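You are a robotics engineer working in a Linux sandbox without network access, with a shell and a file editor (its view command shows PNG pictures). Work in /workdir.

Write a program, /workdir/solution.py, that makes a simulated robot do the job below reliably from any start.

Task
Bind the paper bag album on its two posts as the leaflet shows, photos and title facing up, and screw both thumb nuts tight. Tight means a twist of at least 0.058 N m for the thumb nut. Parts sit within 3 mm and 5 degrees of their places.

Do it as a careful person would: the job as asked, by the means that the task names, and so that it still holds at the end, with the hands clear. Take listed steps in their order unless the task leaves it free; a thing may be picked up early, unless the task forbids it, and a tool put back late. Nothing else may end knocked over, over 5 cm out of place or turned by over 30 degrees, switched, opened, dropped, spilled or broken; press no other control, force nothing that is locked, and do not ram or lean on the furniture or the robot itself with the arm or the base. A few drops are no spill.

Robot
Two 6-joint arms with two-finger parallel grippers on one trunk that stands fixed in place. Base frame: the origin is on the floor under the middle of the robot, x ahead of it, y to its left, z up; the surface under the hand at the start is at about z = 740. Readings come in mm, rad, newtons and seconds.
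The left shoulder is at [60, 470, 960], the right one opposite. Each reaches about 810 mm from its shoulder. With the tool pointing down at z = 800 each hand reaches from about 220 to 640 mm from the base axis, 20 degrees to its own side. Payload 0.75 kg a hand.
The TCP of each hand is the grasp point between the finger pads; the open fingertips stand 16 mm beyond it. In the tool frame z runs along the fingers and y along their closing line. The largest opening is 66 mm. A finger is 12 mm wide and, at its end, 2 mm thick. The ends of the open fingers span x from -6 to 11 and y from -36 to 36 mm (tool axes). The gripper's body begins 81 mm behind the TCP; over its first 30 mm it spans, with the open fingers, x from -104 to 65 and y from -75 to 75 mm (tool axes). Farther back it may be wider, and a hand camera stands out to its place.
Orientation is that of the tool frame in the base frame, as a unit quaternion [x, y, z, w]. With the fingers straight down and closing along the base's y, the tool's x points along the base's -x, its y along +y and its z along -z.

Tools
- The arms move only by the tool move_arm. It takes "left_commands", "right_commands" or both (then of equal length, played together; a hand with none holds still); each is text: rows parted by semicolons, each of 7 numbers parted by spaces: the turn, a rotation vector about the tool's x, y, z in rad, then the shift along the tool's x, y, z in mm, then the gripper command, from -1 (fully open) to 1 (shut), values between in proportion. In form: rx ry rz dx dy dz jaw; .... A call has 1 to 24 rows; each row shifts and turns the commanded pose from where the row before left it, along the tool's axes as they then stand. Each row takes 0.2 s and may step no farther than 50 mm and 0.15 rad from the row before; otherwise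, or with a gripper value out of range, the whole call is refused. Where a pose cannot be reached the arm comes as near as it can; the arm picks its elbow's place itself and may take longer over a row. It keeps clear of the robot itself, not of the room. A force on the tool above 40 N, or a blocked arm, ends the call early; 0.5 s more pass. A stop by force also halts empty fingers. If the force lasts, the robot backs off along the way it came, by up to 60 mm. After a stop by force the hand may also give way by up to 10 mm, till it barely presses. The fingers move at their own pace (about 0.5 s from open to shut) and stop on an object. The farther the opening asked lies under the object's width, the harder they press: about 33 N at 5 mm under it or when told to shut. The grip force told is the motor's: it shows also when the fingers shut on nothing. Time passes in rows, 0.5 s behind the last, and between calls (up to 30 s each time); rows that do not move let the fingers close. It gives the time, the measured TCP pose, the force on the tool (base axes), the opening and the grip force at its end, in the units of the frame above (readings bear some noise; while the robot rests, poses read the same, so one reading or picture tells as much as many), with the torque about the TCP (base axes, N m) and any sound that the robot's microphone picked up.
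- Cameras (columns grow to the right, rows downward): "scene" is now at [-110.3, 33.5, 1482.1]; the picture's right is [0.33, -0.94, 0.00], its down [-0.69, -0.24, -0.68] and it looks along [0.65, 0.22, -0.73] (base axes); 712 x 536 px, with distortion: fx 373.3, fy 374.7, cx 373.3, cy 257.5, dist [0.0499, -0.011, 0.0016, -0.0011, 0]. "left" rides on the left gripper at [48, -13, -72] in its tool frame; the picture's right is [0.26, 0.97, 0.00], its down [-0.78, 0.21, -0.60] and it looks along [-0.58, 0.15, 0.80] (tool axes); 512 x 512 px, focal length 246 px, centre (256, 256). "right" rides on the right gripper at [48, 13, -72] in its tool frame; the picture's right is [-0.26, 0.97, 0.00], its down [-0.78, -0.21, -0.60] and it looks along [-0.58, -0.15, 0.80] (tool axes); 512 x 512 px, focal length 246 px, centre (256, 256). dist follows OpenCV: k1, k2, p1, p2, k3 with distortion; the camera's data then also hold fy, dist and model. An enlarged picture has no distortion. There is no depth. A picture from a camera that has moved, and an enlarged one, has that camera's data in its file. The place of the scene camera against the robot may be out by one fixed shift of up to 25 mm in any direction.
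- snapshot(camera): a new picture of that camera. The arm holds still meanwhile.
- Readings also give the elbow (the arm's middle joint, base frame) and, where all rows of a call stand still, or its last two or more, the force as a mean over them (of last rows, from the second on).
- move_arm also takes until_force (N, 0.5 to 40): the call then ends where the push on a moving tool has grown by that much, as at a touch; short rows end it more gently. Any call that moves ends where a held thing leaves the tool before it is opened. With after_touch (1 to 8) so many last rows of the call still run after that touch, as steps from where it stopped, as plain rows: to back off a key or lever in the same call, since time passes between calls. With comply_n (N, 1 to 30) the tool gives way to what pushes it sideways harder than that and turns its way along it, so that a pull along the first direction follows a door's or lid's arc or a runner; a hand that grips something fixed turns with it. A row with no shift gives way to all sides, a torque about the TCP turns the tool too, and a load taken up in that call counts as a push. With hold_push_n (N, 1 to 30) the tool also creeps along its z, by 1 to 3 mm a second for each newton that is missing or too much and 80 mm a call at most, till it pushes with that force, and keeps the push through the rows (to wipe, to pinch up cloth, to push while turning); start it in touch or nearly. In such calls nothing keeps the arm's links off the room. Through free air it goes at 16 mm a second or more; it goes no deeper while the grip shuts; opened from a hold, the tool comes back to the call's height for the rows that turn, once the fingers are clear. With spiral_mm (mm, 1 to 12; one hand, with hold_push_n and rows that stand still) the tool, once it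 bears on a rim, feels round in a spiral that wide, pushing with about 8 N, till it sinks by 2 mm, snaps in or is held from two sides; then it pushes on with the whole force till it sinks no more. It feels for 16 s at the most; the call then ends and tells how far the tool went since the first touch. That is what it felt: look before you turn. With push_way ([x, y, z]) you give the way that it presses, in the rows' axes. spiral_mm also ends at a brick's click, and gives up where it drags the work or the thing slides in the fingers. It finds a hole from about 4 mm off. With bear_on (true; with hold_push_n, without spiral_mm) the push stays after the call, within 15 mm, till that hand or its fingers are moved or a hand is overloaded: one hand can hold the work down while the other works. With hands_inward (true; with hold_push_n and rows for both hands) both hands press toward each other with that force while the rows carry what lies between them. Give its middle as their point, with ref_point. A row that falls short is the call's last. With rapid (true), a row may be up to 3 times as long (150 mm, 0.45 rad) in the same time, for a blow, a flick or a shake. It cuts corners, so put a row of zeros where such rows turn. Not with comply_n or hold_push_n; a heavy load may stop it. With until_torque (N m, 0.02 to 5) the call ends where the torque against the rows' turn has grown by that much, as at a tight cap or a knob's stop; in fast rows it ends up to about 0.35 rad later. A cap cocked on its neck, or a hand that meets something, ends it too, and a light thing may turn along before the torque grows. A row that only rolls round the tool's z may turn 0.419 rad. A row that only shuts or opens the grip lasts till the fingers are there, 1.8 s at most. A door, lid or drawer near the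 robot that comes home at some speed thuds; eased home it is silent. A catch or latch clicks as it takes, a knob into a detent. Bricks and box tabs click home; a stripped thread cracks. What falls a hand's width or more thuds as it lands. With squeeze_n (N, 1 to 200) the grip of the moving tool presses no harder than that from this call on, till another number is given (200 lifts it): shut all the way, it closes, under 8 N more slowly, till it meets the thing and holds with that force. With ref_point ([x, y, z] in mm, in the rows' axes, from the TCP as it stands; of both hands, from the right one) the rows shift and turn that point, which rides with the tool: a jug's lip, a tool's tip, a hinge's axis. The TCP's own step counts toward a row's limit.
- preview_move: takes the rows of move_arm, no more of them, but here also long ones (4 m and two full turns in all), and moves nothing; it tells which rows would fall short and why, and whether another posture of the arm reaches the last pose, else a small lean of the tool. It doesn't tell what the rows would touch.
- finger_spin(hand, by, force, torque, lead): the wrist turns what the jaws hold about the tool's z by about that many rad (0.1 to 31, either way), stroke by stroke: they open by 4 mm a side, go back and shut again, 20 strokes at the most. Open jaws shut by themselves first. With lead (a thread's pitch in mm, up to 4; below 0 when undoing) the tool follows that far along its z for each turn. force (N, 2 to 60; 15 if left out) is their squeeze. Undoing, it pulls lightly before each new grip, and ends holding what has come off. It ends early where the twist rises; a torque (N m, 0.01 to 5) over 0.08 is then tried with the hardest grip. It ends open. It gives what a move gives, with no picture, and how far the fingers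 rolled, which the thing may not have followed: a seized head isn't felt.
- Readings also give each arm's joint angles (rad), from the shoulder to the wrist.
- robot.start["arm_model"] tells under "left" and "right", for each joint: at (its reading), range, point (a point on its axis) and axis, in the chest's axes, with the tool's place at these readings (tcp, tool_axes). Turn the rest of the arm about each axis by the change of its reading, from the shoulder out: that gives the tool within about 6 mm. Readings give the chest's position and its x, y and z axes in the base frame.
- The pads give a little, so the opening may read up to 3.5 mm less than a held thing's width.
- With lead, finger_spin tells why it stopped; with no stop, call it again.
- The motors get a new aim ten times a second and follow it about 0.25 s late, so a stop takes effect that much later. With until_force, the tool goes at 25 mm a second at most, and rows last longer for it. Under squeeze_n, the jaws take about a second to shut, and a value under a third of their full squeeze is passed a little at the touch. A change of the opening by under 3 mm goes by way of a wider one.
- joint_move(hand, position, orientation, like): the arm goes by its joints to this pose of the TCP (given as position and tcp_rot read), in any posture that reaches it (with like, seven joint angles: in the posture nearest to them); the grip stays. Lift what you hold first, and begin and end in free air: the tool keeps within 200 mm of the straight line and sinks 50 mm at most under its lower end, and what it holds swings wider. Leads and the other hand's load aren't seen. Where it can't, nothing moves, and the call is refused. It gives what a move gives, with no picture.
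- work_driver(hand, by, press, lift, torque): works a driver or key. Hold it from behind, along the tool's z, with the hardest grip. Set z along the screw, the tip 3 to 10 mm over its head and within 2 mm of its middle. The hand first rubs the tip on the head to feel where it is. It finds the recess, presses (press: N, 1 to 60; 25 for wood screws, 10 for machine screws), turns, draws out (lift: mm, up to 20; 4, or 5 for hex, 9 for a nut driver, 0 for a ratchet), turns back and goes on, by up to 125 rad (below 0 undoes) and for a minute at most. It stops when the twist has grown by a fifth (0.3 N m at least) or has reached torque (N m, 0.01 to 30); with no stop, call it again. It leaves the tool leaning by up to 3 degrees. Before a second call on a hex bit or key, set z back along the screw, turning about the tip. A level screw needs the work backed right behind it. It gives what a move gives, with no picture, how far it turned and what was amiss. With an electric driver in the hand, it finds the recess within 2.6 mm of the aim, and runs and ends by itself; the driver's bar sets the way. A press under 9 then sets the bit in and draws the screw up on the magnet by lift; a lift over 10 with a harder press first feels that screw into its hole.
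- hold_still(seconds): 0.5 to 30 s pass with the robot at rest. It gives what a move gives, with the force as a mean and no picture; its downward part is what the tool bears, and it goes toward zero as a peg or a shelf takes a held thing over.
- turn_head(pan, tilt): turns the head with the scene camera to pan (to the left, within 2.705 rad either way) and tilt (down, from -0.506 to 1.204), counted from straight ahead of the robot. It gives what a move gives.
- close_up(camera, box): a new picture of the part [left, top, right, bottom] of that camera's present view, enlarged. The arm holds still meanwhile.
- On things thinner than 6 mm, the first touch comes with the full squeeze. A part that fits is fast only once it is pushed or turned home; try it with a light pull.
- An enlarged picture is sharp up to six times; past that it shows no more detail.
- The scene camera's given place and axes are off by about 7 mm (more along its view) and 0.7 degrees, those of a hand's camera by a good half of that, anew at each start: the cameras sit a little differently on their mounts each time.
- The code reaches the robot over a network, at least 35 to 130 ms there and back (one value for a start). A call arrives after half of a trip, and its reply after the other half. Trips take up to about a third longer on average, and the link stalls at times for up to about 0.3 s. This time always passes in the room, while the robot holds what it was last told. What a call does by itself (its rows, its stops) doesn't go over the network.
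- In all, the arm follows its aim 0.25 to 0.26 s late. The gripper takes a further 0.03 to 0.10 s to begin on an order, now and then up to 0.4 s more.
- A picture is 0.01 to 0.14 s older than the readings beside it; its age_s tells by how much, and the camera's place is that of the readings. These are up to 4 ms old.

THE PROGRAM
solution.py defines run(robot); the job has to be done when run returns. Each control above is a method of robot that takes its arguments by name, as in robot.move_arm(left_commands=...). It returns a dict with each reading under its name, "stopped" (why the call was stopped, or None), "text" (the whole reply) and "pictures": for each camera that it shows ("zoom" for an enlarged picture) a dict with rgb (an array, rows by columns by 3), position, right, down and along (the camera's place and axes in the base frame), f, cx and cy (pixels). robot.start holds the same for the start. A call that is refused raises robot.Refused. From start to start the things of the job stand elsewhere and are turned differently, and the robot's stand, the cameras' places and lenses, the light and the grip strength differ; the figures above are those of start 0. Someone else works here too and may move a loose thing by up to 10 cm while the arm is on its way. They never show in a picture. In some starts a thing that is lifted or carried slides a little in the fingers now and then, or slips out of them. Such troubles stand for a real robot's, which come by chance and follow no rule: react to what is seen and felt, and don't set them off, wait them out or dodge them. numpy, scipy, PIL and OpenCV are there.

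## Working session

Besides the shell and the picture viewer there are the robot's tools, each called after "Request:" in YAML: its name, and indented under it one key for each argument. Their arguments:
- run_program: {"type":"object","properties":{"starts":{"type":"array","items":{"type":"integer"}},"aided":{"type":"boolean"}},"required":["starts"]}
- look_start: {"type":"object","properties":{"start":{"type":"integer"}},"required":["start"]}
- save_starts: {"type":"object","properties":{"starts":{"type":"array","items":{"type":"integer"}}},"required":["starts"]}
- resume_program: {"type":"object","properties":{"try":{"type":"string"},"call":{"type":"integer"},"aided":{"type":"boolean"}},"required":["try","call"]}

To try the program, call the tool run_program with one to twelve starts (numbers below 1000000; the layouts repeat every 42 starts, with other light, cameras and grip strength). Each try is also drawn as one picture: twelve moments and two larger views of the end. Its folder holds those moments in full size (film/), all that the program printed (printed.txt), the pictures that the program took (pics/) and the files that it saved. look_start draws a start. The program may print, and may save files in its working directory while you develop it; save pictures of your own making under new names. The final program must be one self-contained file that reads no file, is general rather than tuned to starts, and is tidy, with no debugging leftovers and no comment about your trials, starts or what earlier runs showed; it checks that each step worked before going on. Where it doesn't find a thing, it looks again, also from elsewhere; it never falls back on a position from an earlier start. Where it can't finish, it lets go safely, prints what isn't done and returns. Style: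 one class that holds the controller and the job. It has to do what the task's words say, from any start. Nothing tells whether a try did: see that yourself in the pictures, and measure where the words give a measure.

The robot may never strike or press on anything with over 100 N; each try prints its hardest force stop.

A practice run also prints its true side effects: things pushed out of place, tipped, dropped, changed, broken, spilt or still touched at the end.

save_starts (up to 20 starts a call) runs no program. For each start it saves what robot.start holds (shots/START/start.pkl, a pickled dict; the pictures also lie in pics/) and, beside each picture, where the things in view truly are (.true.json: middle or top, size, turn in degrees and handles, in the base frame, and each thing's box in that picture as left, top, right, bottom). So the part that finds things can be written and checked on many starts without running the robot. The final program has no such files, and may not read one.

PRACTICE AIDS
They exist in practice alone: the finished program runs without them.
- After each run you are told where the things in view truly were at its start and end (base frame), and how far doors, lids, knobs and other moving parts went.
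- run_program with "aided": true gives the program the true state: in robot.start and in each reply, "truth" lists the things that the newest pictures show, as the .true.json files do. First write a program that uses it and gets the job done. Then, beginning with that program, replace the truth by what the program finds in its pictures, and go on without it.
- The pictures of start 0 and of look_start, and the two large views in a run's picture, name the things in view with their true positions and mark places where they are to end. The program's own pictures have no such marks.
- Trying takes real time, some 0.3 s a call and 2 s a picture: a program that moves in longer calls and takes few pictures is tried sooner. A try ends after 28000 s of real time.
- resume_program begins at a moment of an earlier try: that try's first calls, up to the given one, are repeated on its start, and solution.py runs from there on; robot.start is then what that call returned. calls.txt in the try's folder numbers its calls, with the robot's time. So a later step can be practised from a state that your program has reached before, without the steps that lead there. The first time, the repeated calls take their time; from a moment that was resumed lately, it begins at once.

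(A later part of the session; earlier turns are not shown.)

```bash
cd /workdir; cat src/75_loose* src/80_nuts* src/90_job*
```

```text
#FUNC
class Part:
    # ----------------------------------------------------------- loose things

    def choose(self, names, goal, direct=True):
        """The plan for the one of these loose things that is easiest to bring to a goal, if need be by a tight way."""
        for halts, self.caution, dearest in ((0, 1.0, 10), (2, 1.0, 1e3), (2, 0.2, 1e3), (2, -0.6, 1e3))[not direct:]:
            plans = [self.plan_carry(name, goal, halts, direct) for name in names]
            self.caution, plan = 1.0, min(plans, key=lambda plan: plan.cost, default=None)
            if plan is not None and plan.cost < dearest:
                return plan
        return None

    def approach(self, plan):
        """Brings the open hand over a loose thing and looks whether it still lies there."""
        arm, strip = plan.arm, plan.taken.kind == 'strip'
        self.park(self.other(arm))
        self.set_jaws(arm, plan.opening, 1)
        tcp, axes = tool_for(plan.taken, plan.wide)
        self.travel(arm, self.solve(arm, tcp + 35 * Z, axes))
        self.look(arm)
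        view = self.zoom(arm, self.outline_of(self.eye(arm), plan.taken)[:, 0], 12)
        seen, fit, share = self.see_loose(view, plan.taken, 5 if strip else 3, 0.06 * strip, [plan.name])
        if share < 0.3:
            return True
        plan.taken = seen
        if strip:
            return fit > 0.45 and self.is_white(view, seen)
        return fit > 0.28 and (norm(at_height(view, self.brass(view), seen.middle[2]) - seen.middle) < 10).any()

    def take(self, plan):
        """Grips a loose thing and lifts it; tells whether it is held."""
        arm, thing, point = plan.arm, plan.taken, plan.wide.middle
        tcp, axes = tool_for(thing, plan.wide)

        def height():
            return self.slopes(arm, point)[1][2] - thing.middle[2]

        self.glide(arm, tcp + 16 * Z, axes, pace=0.4)
        if height() < 28:
            self.settle(arm, thing.middle + 16 * Z, axes, point, 1.5, (-4, 4), tries=2)
            self.glide(arm, tcp + 2 * Z, axes, pace=0.2)
        if height() < 12:
            self.settle(arm, thing.middle, axes, point, 1.5, (0, 6), (0.04, 0.04, 0.03), tries=2)
            self.sink(arm, point, height() + (thing.kind == 'strip'))
        if height() > 8 or not 12 < self.grasp(arm, 14) < 23:
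            self.release(arm, plan.opening)
            return False
        self.attach(arm, thing)
        middle = plan.shut.middle + (arm.held.middle - point) * [1, 0, 1]
        arm.held = part(thing.kind, middle, arm.held.axes @ plan.wide.axes.T @ plan.shut.axes)
        self.glide(arm, tcp + (35 if tcp[2] < 800 else max(880 - tcp[2], 25)) * Z, axes, pace=0.4)
        return True

    def release(self, arm, width):
        """Opens the fingers and lifts them clear."""
        self.ungrasp(arm, width)
        tcp, _ = self.pose(arm)
        self.glide(arm, tcp + (35 if tcp[2] < 800 else max(890 - tcp[2], 25)) * Z, pace=0.5)

    def put_down(self, arm, place):
        tcp, axes = tool_for(place, arm.held)
        self.travel(arm, self.solve(arm, tcp + 35 * Z, axes))
        self.look(arm)
        self.glide(arm, tcp + 3 * Z, axes, pace=0.3)
        self.lower(arm, place.middle[2] - 0.5)
        self.release(arm, 26)

    def put_aside(self, arm):
        """Lays the held strip or nut on the free mat, wherever that is handiest."""
        grip = SimpleNamespace(middle=arm.held.middle[None], axes=arm.held.axes[None], opening=np.array([26.0]))
        found, side, held, arm.held = [], int(arm is self.right), arm.held, None
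        for place in self.resting_places(changed(held, axes=DOWN @ held.axes)):
            cost, axes = self.ways_to_hold(changed(place, middle=place.middle + 2 * Z), grip, [])
            found.append((cost[side, 0], changed(place, axes=axes[side, 0])))
        arm.held, (cost, place) = held, min(found, key=lambda each: each[0])
        if not np.isfinite(cost):
            raise Trouble('there is no place to put a %s down' % held.kind)
        self.put_down(arm, place)

    def carry(self, plan):
        """Takes a loose thing and, if the plan is only a first leg, puts it down again; tells whether it is held."""
        self.misses += 1
        try:
            taken = self.approach(plan) and self.take(plan)
        finally:
            del self.loose[plan.name]
        self.misses *= not taken
        if taken and not plan.final:
            self.put_down(plan.arm, plan.placed)
        return plan.arm.held is not None

    def fetch(self, goal, needed):
        """Takes a strip or a nut in a grip that suits the goal; gives the arm and the pose to give the thing there."""
        for attempt in range(8):
            if attempt or len(self.known(goal.kind)) < needed:
                self.search(goal.kind, needed)
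            names = self.known(goal.kind)
            plan = self.choose([name for name in names if self.loose[name].middle[2] > 800] or names, goal)
            if plan is None:
                raise Trouble('no loose %s was found within reach' % goal.kind)
            if self.carry(plan):
                return plan.arm, plan.placed
        raise Trouble('no %s could be taken' % goal.kind)

    def free_nuts(self, again):
        """Moves to the open mat any nut that the grown album would put out of reach."""
        goal = part('nut', [*self.posts[1, :2], STARTED])
        for _ in range(4):
            self.search('nut', 2)
            stack, self.things['stack'] = self.things['stack'], block(*ALBUM, 846)
            hemmed = [name for name in self.known('nut')
                      if self.loose[name].middle[0] > NEST[0][1] and self.plan_carry(name, goal, 2).cost > 14]
            self.things['stack'] = stack
            plan = self.choose(hemmed, goal, direct=False)
            if plan is None:
                return
            self.carry(plan)

    def bind_strip(self, needed, again):
        if again and self.watch_posts() == 'strip':
            return self.add_layer()
        arm, placed = self.fetch(self.seat('strip', TIPS - 4), needed)
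        if placed.axes[0, 0] < 0:
            arm.held.axes = arm.held.axes @ about(Z, np.pi)
        self.travel(arm, self.solve(arm, *tool_for(self.seat('strip', TIPS + 16), arm.held)))
        self.look(arm)
        self.thread(arm, arm, 0)
        self.glide(arm, *tool_for(self.seat('strip', min(self.top + 8, TIPS - 6)), arm.held), pace=0.25, learn=False)
        self.release(arm, 24)
        if arm is self.right:
            self.park(arm)
        if self.watch_posts() != 'strip':
            raise Trouble('a strip does not lie on the posts')
        self.add_layer()
# The height of a nut's middle when it rests on a post's tip, when it has sunk to the thread, and when it is tight.
PERCHED, STARTED, SEATED, LEAD = TIPS + 6.5, TIPS + 2.8, TIPS - 2.3, 0.8
# While it is turned: the pads' height, how much lower they are told to go to touch the cover and to press it,
# and the step of a stroke.
GRIPPED, TOUCH, PRESS, STEP = TIPS - 0.5, 4.0, 11.0, np.pi / 36
#FUNC
class Part:
    # --------------------------------------------------------------- the nuts

    def fix_post(self, view, index):
        tip = self.posts[index]
        pixels, fit = self.sightings(view, self.post_outline(view, tip, TIPS - self.top), tip, 3.5, 1)
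        if fit.sum() < 0.25:
            raise Trouble('a post was not seen')
        self.posts[index] = at_height(view, pixels[0], TIPS)

    def fix_nut(self, arm, view):
        """Finds where the held nut is, by the hand's own camera."""
        nut, found = self.carried(arm), []
        view = shrunk(view, 2)
        for rise in np.arange(-3.0, 3.1):
            guess = changed(nut, middle=nut.middle + rise * unit(view.p - nut.middle))
            pixels, fit = self.sightings(view, self.outline_of(view, guess), guess.middle, 6, 1)
            found += [(worth - 0.004 * rise ** 2, at_height(view, pixel, guess.middle[2])) for pixel, worth in zip(pixels, fit)]
        fit, middle = max(found, key=lambda each: each[0], default=(0, None))
        if fit < 0.2:
            raise Trouble('the held nut was not seen')
        self.attach(arm, changed(nut, middle=middle))

    def set_nut(self, arm, index, axes):
        """Lowers the held nut onto a post, till it rests on the thread."""
        back = -17 * unit((axes @ arm.held.axes.T)[:, 0] * [1, 1, 0])

        def over(z, aside=0):
            return part('nut', np.r_[self.posts[index, :2], z] + aside, axes)

        self.travel(arm, self.solve(arm, *tool_for(over(PERCHED + 14, back), arm.held)))
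        for attempt in range(5):
            self.look(arm)
            self.align(arm, over(PERCHED, back), within=2.5, above=(4, 10), tries=2)
            view = self.zoom(arm, [self.posts[index], self.carried(arm).middle], 15)
            self.fix_post(view, index)
            self.fix_nut(arm, view)
            self.align(arm, over(PERCHED), within=0.6, above=(2.5, 9), tries=8)
            self.lower(arm, STARTED - 0.5)
            self.lower(arm, STARTED - 1.5)
            self.fix_nut(arm, self.zoom(arm, [self.carried(arm).middle], 15))
            miss = self.carried(arm).middle - over(STARTED).middle
            if norm(miss[:2]) < 1.3 and miss[2] < 2.2:
                return self.release(arm, 28)
            self.glide(arm, self.pose(arm)[0] + 12 * Z, pace=0.2, learn=False)
        raise Trouble('a nut did not go onto its post')

    def plan_stroke(self, middle, without):
        """The arm, and the tool's axes along the handiest stroke that turns a nut down."""
        found = []
        for tilt in np.radians([20, -20, 28, -28, -32, 36, -36, -40, 44, -44, -51]):
            axes = about(Z, -STEP * np.arange(108)) @ about(X, np.pi) @ about(Y, tilt)
            tcp = middle - axes @ PAD
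            for arm in self.arms:
                cost = self.reach_cost(arm, tcp, axes, 28, without)
                cost[1:][abs(np.diff(self.solve(arm, tcp, axes), axis=0)).max(1) > 0.25] = np.inf
                for length in (9, 13, 18):
                    worst = np.lib.stride_tricks.sliding_window_view(cost, length + 1).max(1)
                    first = worst.argmin()
                    found.append((np.log(length) - 1.2 * abs(tilt) - 0.12 * worst[first], arm, axes[first:first + length + 1]))
        worth, arm, axes = max(found, key=lambda each: each[0])
        if not np.isfinite(worth):
            raise Trouble('a nut cannot be turned from anywhere')
        return arm, axes

    def turn_nut(self, arm, middle, axes, hard):
        """One stroke and the way back, with the fingertips on the cover.

        It tells whether the nut stood still, which shows as its ribs pry the fingers open.
        """
        def postures(depth, some):
            return self.solve(arm, middle - np.outer(depth, Z) - some @ PAD, some)

        widths, depth = [self.grasp(arm, 6)], PRESS + 3 * hard
        if not 14 < widths[0] < 20:
            raise Trouble('a nut is not on its post')
        if hard:
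            self.follow(arm, postures(depth, axes[:1]), learn=False)
            widths = [self.set_jaws(arm, 0, 3, squeeze_n=200)]
        for some in np.array_split(axes[1:], 3 if hard else 1):
            self.follow(arm, postures(depth, some), 0.5 if hard else 0.9, learn=False)
            widths.append(self.width(arm))
        self.set_jaws(arm, 27, 1)
        back = axes[np.r_[len(axes) - 1:-1:-1, 0, 0]]
        self.follow(arm, postures(np.r_[np.zeros(len(axes)), TOUCH / 2, TOUCH], back), 1.15, learn=False)
        return np.ptp(widths) > 0.55

    def screw_nut(self, index, turns):
        """Runs a nut down its post with a light grip, then turns it with the hardest; tells whether it came fast."""
        middle = np.r_[self.posts[index, :2], GRIPPED]
        arm, axes = self.plan_stroke(middle, ['post%d' % index, 'stack'])
        self.park(self.other(arm))
        self.set_jaws(arm, 27, 1)
        tcp = middle - axes[0] @ PAD
        self.travel(arm, self.solve(arm, tcp + 32 * Z, axes[0]))
        self.look(arm)
        self.glide(arm, tcp + 18 * Z, axes[0], pace=0.4)
        self.settle(arm, tcp + 18 * Z, axes[0], np.zeros(3), 1.5, (-3, 3), tries=3)
        self.glide(arm, tcp - TOUCH * Z, axes[0], pace=0.2, learn=False)
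        light, still, lead = round(turns * 2 * np.pi / STEP / (len(axes) - 1)), 0, np.zeros(3)
        for count in range(light + 24):
            lead = np.clip(lead + 0.4 * (middle - self.slopes(arm, PAD)[1]) * [1, 1, 0], -3, 3)
            if count < light:
                self.turn_nut(arm, middle + lead, axes, False)
            else:
                still = still + 1 if self.turn_nut(arm, middle + lead, axes[:10], True) else 0
            if still == 3:
                break
        self.release(arm, 27)
        return still == 3

    def nut_height(self, index):
        """The height of the nut on a post, as a slanting look shows it; None if there is no nut."""
        nut = part('nut', [*self.posts[index, :2], SEATED + 2])
        arm, _ = self.look_at([nut.middle + 7 * Z], 150, ['post0', 'post1'], unit(Z + 0.9 * Y))
        if arm is None:
            raise Trouble('a post cannot be looked at')
        view = shrunk(self.zoom(arm, [nut.middle], 25), 2)
        pixels, fit = self.sightings(view, self.outline_of(view, nut), nut.middle, 6, 1)
        if fit.sum() < 0.3:
            return None
        way = rays(view, pixels[0])
        middle = view.p + way * ((nut.middle - view.p)[:2] @ way[:2]) / (way[:2] @ way[:2])
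        return middle[2] if norm((middle - nut.middle)[:2]) < 3 else None

    def fasten(self, index, again):
        """Puts a nut on a post and screws it tight."""
        height = self.nut_height(index) if again else None
        if height is None:
            arm, placed = self.fetch(part('nut', [*self.posts[index, :2], STARTED]), 1 + index)
            self.set_nut(arm, index, placed.axes)
            height = STARTED
        self.things['post%d' % index] = box([*self.posts[index, :2], TIPS], [9, 9, 10])
        firm = self.screw_nut(index, (height - SEATED) / LEAD + 0.6)
        height = self.nut_height(index)
        if not firm or height is None or height > SEATED + 2.5:
            raise Trouble('a nut did not come tight')
#FUNC
class Part:
    # ----------------------------------------------------------------- the job

    def prepare(self, again):
        """Finds the board and what lies on it, and learns how the arms stand to it."""
        if self.slots is None:
            self.things = {'table': block((200, 900), (-900, 900), 890)}
            for arm in self.arms:
                arm.state[ORIGIN] = 0
                self.take_up(arm)
            for arm in self.arms:
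                self.park(arm)
            origin = self.find_board()
            for arm in self.arms:
                arm.state[ORIGIN] = origin
            self.furnish(origin)
            self.slots = self.order_of_slots()
        self.survey()
        for arm in (self.right, self.left):
            self.park(self.other(arm))
            self.calibrate(arm)

    def draw_back(self):
        """Lifts the hands into free air, lays aside a strip or a nut that they hold, and parks them."""
        for arm in self.arms:
            if arm.held is None and arm.jaw > 0.9:
                self.ungrasp(arm, 27)
            tcp, _ = self.pose(arm)
            if tcp[2] < 890 or arm.held is not None and arm.held.kind == 'sheet':
                self.glide(arm, tcp + np.clip(900 - tcp[2], 45, 60) * Z, pace=0.3, learn=False)
        for arm in sorted(self.arms, key=lambda arm: arm.held is not None):
            if arm.held is not None and arm.held.kind != 'sheet':
                self.put_aside(arm)
            self.park(arm)

    def achieve(self, step, *arguments):
        """Does a step; after a mishap it draws back, and the step looks how far it has got and goes on."""
        for again in range(5):
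            try:
                if again:
                    self.draw_back()
                return step(*arguments, again)
            except Exception:
                if again == 4:
                    raise

    def let_go(self):
        """Leaves both hands empty and clear of the work."""
        self.draw_back()
        if self.right.held is not None:
            self.return_sheet()
            self.park(self.right)

    def work(self):
        steps = [('finding the parts', self.prepare), ('finding the nuts', self.free_nuts)]
        for i, colour in enumerate(PAGES):
            steps += [('the %s page' % colour, self.bind_sheet, i), ('spacer strip %d' % (i + 1), self.bind_strip, 4 - i)]
        steps += [('the front cover', self.bind_sheet, 4), ('the far nut', self.fasten, 1), ('the near nut', self.fasten, 0)]
        try:
            while steps:
                self.achieve(*steps[0][1:])
                del steps[0]
        except Exception as trouble:
            print('Not done: %s (%s).' % (', '.join(step[0] for step in steps), trouble))
        try:
            self.let_go()
        except Exception as trouble:
            print('The hands could not be brought clear (%s).' % trouble)
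#TAIL
def run(robot):
    AlbumBinder(robot).work()
```

```bash
cd /workdir; cat /tmp/t11.py; echo ------; cat /tmp/t12.py; echo -----; cat dev/devbot.py dev/full.py dev/ck.py dev/ed.py; ls runs | tail -20; ls runs/034* | head -30
```

```text
import sys,re; sys.path.insert(0,'/workdir/dev')
from ck import *
out={}
for d in sorted(glob.glob('/workdir/runs/034*'))[int(sys.argv[1])::2]:
    run=d.split('/')[-1]; b=load(run,'prepare'); L=log(run)
    for side in ('left','right'):
        rows=[]
        for f in sorted(glob.glob(d+'/v*_%s.pkl'%side))[:45]:
            v=pickle.load(open(f,'rb')); n=int(f.split('/')[-1][1:5]); g=b.locate(changed(v),0.06,12)
            if g is None: continue
            prev=[r[side+'_joint angles'] for m,c,k,r,_ in L[:n] if side+'_commands' in k][-2:]
            rows.append(dict(n=n,q=v.q,p=g.p,R=g.R,w=g.weight,score=g.score,share=g.share,fixed=v.fixed,p0=v.p,R0=v.R,prev=prev,F=L[n-1][3].get(side+'_ft_force')))
        out[run,side]=rows
pickle.dump(out,open('/tmp/looks%s.pkl'%sys.argv[1],'wb'))
------
import sys,re; sys.path.insert(0,'/workdir/dev')
from ck import *
from scipy.optimize import least_squares
D_={**pickle.load(open('/tmp/looks0.pkl','rb')),**pickle.load(open('/tmp/looks1.pkl','rb'))}
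def fit(run,side,spread=SPREAD,show=False):
    b=load(run,'prepare'); arm=getattr(b,side); rows=D_[run,side]
    q=np.array([r['q'] for r in rows]); P=np.array([r['p'] for r in rows]); R=np.array([r['R'] for r in rows])
    mean=np.zeros(26); mean[SAG]=.003; mean[ORIGIN]=b.B*[1,1,0]
    def res(x,raw=False):
        st=mean.copy(); st[:20]+=x*spread[:20]; p,r=b.camera_pose(arm,q,st)
        e=np.c_[P-p,turn_of(R@r.transpose(0,2,1))]
        return e if raw else np.r_[(e/([.5]*3+[.002]*3)).ravel(),x]
    s=least_squares(res,np.zeros(20),loss='soft_l1'); e=res(s.x,True)
    print(run[9:],side[0],len(rows),'rms',(np.median(abs(e),0)*1.48*([1]*3+[1000]*3)).round(1),'x',' '.join('%.1f'%v for v in s.x))
    if show:
        for r,x in zip(rows,e): print('  ',r['n'],r['fixed'],'%.0f %.2f'%(r['score'],r['share']),(x*([1]*3+[1000]*3)).round(1),r['q'].round(2))
if __name__=='__main__':
    for run,side in sorted(D_): 
        if side=='left' or len(D_[run,side])>9: fit(run,side,show=(run,side)==('034_start104','left'))
-----
import sys,pickle,os,time,traceback
from core import *
from PIL import Image
np.set_printoptions(precision=2,suppress=True,linewidth=200)
D=np.radians
class Dev(AlbumBinder):
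    def __init__(s,robot,resume=None):
        s.n=0; s.log=[]; s.truth=robot.start.get('truth'); s.out=open('out.txt','w',buffering=1)
        if resume:
            s.__dict__.update(pickle.load(open(resume,'rb'))); s.robot=robot
            if 'left_position' in robot.start: s.now=robot.start
        else: super().__init__(robot)
        s.t0=time.time()
        if s.truth and not resume: s.B=np.zeros(3); any('board' in t['name'] for t in s.truth) and s.trueB()
    quiet=loud=False; lastfit=None; limit=1500
    def say(s,*a): s.quiet or print(s.n,*a,file=s.out)
    def call(s,control,**k):
        if s.n>s.limit: s.quiet=False; s.say('GIVE UP'); s.save(); raise SystemExit
        r=super().call(control,**k); s.n+=1
        if r.get('truth'): s.truth=r['truth']
        s.log.append((s.n,control,k,{a:b for a,b in r.items() if a!='pictures'},[(a.aim,a.state) for a in s.arms]))
        if r.get('sound') or 'sound' in r['text'] or 'heard' in r['text']: s.quiet=False; s.say('SOUND',[l for l in r['text'].split('\n') if 'sound' in l or 'heard' in l])
        if r['stopped'] or 'reach' in r['text']: s.quiet=False; s.say('STOP',r['stopped'],r['text'][:200].replace('\n',' | '))
        return r
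    def keep(s,view,name):
        pickle.dump(view,open('v%04d_%s.pkl'%(s.n,name),'wb')); return view
    def look(s,arm,*a,**k):
        s.surprise=-1; p0=s.pose(arm)[0]; v=super().look(arm,*a,**k); s.say('look',arm.name,v.fixed,'%.1f'%s.surprise,s.pose(arm)[0]-p0)
        v.q=s.joints(arm); v.tool=s.pose(arm); return s.keep(v,arm.name)
    def zoom(s,arm,*a,**k):
        v=super().zoom(arm,*a,**k); v.tool=s.pose(arm); return s.keep(v,arm.name+'z')
    def check(s,name):
        pickle.dump({k:v for k,v in s.__dict__.items() if k not in('robot','out','log')},open('ck_%s.pkl'%name,'wb')); s.say('CHECK',name); s.save()
    def save(s): pickle.dump(s.log,open('log.pkl','wb'))
    def true(s,name):
        return [dict(t,at=np.array(t['centre'])-s.B) for t in s.truth if name in t['name']]
    def aided_origin(s):
        B=[t for t in s.truth if 'board' in t['name']][0]['centre']; s.B=np.array([B[0],B[1],0.])
        for a in s.arms: a.state[ORIGIN]=s.B-[1.5,0,0]; a.doubt[16,16]=a.doubt[17,17]=4
    def jump(s,arm,p,R,**k):
        q=s.solve(arm,np.array(p,float),R)
        if (q<JOINT_LOW).any() or (q>JOINT_HIGH).any(): s.say('LIMIT',p,q); return False
        return s.follow(arm,np.linspace(s.joints(arm),q,40)[1:],**k)
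    def count_squares(s,v):
        p=v.p.copy(); r=super().count_squares(v); s.say('  squares',r,(v.p-p)/25.4); return r
    def scene(s,P): return s.keep(super().scene(P),'scene')
    def see_nut(s,*a):
        x=super().see_nut(*a); s.say('  see_nut',x and (x.middle,x.axes[:,2],round(x.worth,2))); return x
    def fix_nut(s,arm,v):
        m=arm.held.middle; super().fix_nut(arm,v); s.say('  held nut',arm.held.middle-m,'rel',(s.carried(arm).middle-s.posts).ravel())
    def fix_post(s,v,i):
        m=s.posts[i].copy(); super().fix_post(v,i); s.say('  post moved',s.posts[i]-m)
    def fix_posts(s,*a):
        r=super().fix_posts(*a); s.say('  uppermost',r); return r
    def survey(s):
        super().survey(); s.say('  survey',*['%s%s'%(t.kind[0],t.middle.round().astype(int).tolist()) for t in s.loose.values()])
    def choose(s,*a,**k):
        p=super().choose(*a,**k)
        if p: s.say('  plan',p.name,p.arm.name,'%.1f'%p.cost,'final' if p.final else p.placed.middle,p.taken.middle,'tool',tool_for(p.taken,p.wide)[1][:,2],'skew %.2f'%norm(turn_of(p.wide.axes.T@p.shut.axes)))
        return p
    def achieve(s,step,*a):
        def logged(*a):
            s.say('STEP',step.__name__,a,'t',s.now['t'],'real %.0f'%(time.time()-s.t0))
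            try: return step(*a)
            except Exception as e:
                s.say('TROUBLE',repr(e),' < '.join('%s:%d'%(f.name,f.lineno) for f in traceback.extract_tb(e.__traceback__)[:0:-1] if 'core' in f.filename)); s.scene_zoom([0,0,790],330); s.dump(); s.save(); raise
        super().achieve(logged,*a); s.check(step.__name__+''.join(map(str,a)))
    def draw_back(s):
        try: super().draw_back()
        except Exception as e: s.say('TROUBLE in draw_back',repr(e),' < '.join('%s:%d'%(f.name,f.lineno) for f in traceback.extract_tb(e.__traceback__)[:0:-1] if 'core' in f.filename)); raise
    def dump(s):
        if s.truth: s.say('  TRUTH',*['%s%s y%d t%d;'%(t['name'].split()[-1],t['at'].astype(int).tolist(),t['yaw'],t['tilt']) for t in s.true('') if 'yaw' in t and 'leaflet' not in t['name']])
    def turn_nut(s,arm,middle,axes,hard):
        s.quiet=True
        try: t=super().turn_nut(arm,middle,axes,hard)
        finally: s.quiet=False
        s.say('  hard' if hard else '  light',t,s.slopes(arm,PAD)[1]-middle)
        return t
    def plan_stroke(s,*a):
        arm,axes=super().plan_stroke(*a); s.say('  stroke',arm.name,len(axes)*5-5,axes[0][:,2]); return arm,axes
    def nut_height(s,i):
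        h=super().nut_height(i); s.say('  nut height',h,s.lastfit)
        if s.truth: s.say('  TRUE',[(t['at'].tolist(),t['foot_top_z'],t['tilt']) for n in ('nut','back cover') for t in s.true(n) if t['at'][2]>790])
        return h
    def sightings(s,*a):
        r=super().sightings(*a); s.lastfit=r[1]; return r
    def approach(s,plan):
        s.loud=True
        try: r=super().approach(plan)
        finally: s.loud=False
        if not r: s.say('  NOT THERE'); s.dump()
        return r
    def take(s,plan):
        r=super().take(plan)
        if not r: s.say('  MISSED'); s.dump()
        return r
    def trueB(s):
        B=[t for t in s.truth if 'board' in t['name']][0]['centre']; s.B=np.array([B[0],B[1],0.])
    def state(s,arm,tag=''):
        p,R=s.pose(arm); n=arm.name
        s.say(tag,n,'t',s.now['t'],p,'z',R[:,2],'w',s.now[n+'_grip_width'],s.now[n+'_gripper_force'],'F',s.now[n+'_ft_force'])
    def scene_zoom(s,P,mm,name='scene'):
        return s.scene(np.array(P)+lattice([-mm,mm],[-mm,mm],[0])*.7)
    def why(s,arm,q,opening=None,without=()):
        keep=s.things,s.loose; th={**s.things,**{k:bounds(t) for k,t in s.loose.items()}}; out={}
        s.things={}; s.loose={}; base=out['mate']=s.clearance(arm,q,opening).min()
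        for k in th:
            if k in without: continue
            s.things={k:th[k]}; c=s.clearance(arm,q,opening).min()
            if c<min(base,25): out[k]=c
        s.things,s.loose=keep
        return {k:round(float(v),1) for k,v in out.items()}
    def true_loose(s):
        out=[]
        for t in s.true('strip'): out.append(part('strip',np.r_[t['at'][:2],np.mean(t['foot_top_z'])],about(Z,D(t['yaw']+90))))
        for t in s.true('nut'): out.append(part('nut',np.r_[t['at'][:2],np.mean(t['foot_top_z'])+(0.2 if t['tilt']==90 else 0)],about(Z,D(t['yaw']))@about(Y,D(t['tilt']))))
        return [changed(o,worth=2) for o in out if o.middle[2]<800]
    def aided_survey(s):
        s.loose={'%s%d'%(t.kind,i):t for i,t in enumerate(s.true_loose())}
    def see_holes(s,view,thing,*a):
        t,fit=super().see_holes(view,thing,*a); s.say('  holes fit %.2f'%fit,'moved',(holes(t)-holes(thing)).ravel(),'rel',(holes(t)-s.posts).ravel()); return t,fit
    def see_posts(s,*a,**k):
        p,fit=super().see_posts(*a,**k); s.say('  posts fit %.2f'%fit,p[:,:2].ravel()); return p,fit
    def settle(s,*a,**k):
        n=s.n; e=super().settle(*a,**k); s.say('  settle %.2f in %d'%(e,s.n-n)); return e
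    def set_jaws(s,arm,w,*a,**k):
        t=s.now['t']; r=super().set_jaws(arm,w,*a,**k); s.say('  jaws',w,'->',r,s.now[arm.name+'_gripper_force'],'dt %.1f'%(s.now['t']-t)); return r
    def show_true(s,name):
        s.say('  TRUE',[(t['at'].tolist(),t['yaw'],t['tilt']) for n in (name,'back cover') for t in s.true(n) if abs(t['at'][0]-40)<70 and abs(t['at'][1])<90 and t['at'][2]>790])
    def see_loose(s,view,thing,*a,**k):
        t,fit,share=super().see_loose(view,thing,*a,**k); s.loud and s.say('  loose fit %.2f share %.2f'%(fit,share),t.middle,'moved',t.middle-thing.middle,'%.1f'%np.degrees(turn_of(t.axes@thing.axes.T)[2])); return t,fit,share
import sys; sys.path.insert(0,'/workdir/dev')
from devbot import *
def run(robot):
    b=Dev(robot); b.work(); b.scene_zoom([40,0,830],110); b.dump(); b.check('end')
import sys,os; sys.path.insert(0,'/workdir/dev'); os.chdir('/tmp')
from devbot import *
import glob,types
def load(run,name):
    d=glob.glob('/workdir/runs/%s'%run)[0]; b=Dev(types.SimpleNamespace(start={}),'%s/ck_%s.pkl'%(d,name)); b.say=lambda *a:print(*a); b.dir=d; return b
def log(run): return pickle.load(open('/workdir/runs/%s/log.pkl'%run,'rb'))
def view(run,n): return pickle.load(open(glob.glob('/workdir/runs/%s/v%04d*'%(run,n))[0],'rb'))
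def sub(p,old,new,cnt=1):
    p='/workdir/'+p; t=open(p).read(); assert t.count(old)>=1,(p,old); open(p,'w').write(t.replace(old,new) if cnt==0 else t.replace(old,new,cnt))
def cut(p,a,b,new):
    p='/workdir/'+p; t=open(p).read(); i=t.index(a); j=t.index(b,i) if b else len(t); open(p,'w').write(t[:i]+new+t[j:])
033_start58
033_start59
033_start62
033_start64
033_start66
033_start69
033_start75
033_start82
034_start104
034_start106
034_start124
034_start48
034_start52
034_start53
034_start56
034_start61
034_start67
034_start84
034_start87
034_start89
runs/034_start104:
calls.txt
ck_bind_sheet0.pkl
ck_end.pkl
ck_free_nuts.pkl
ck_prepare.pkl
film
film.png
log.pkl
out.txt
pics
printed.txt
solution.py
v0006_scene.pkl
v0007_scene.pkl
v0008_scene.pkl
v0009_scene.pkl
v0010_scene.pkl
v0011_scene.pkl
v0013_rightz.pkl
v0014_right.pkl
v0016_right.pkl
v0018_right.pkl
v0021_leftz.pkl
v0022_left.pkl
v0024_leftz.pkl
v0025_left.pkl
v0027_left.pkl
v0029_scene.pkl
v0030_scene.pkl
```

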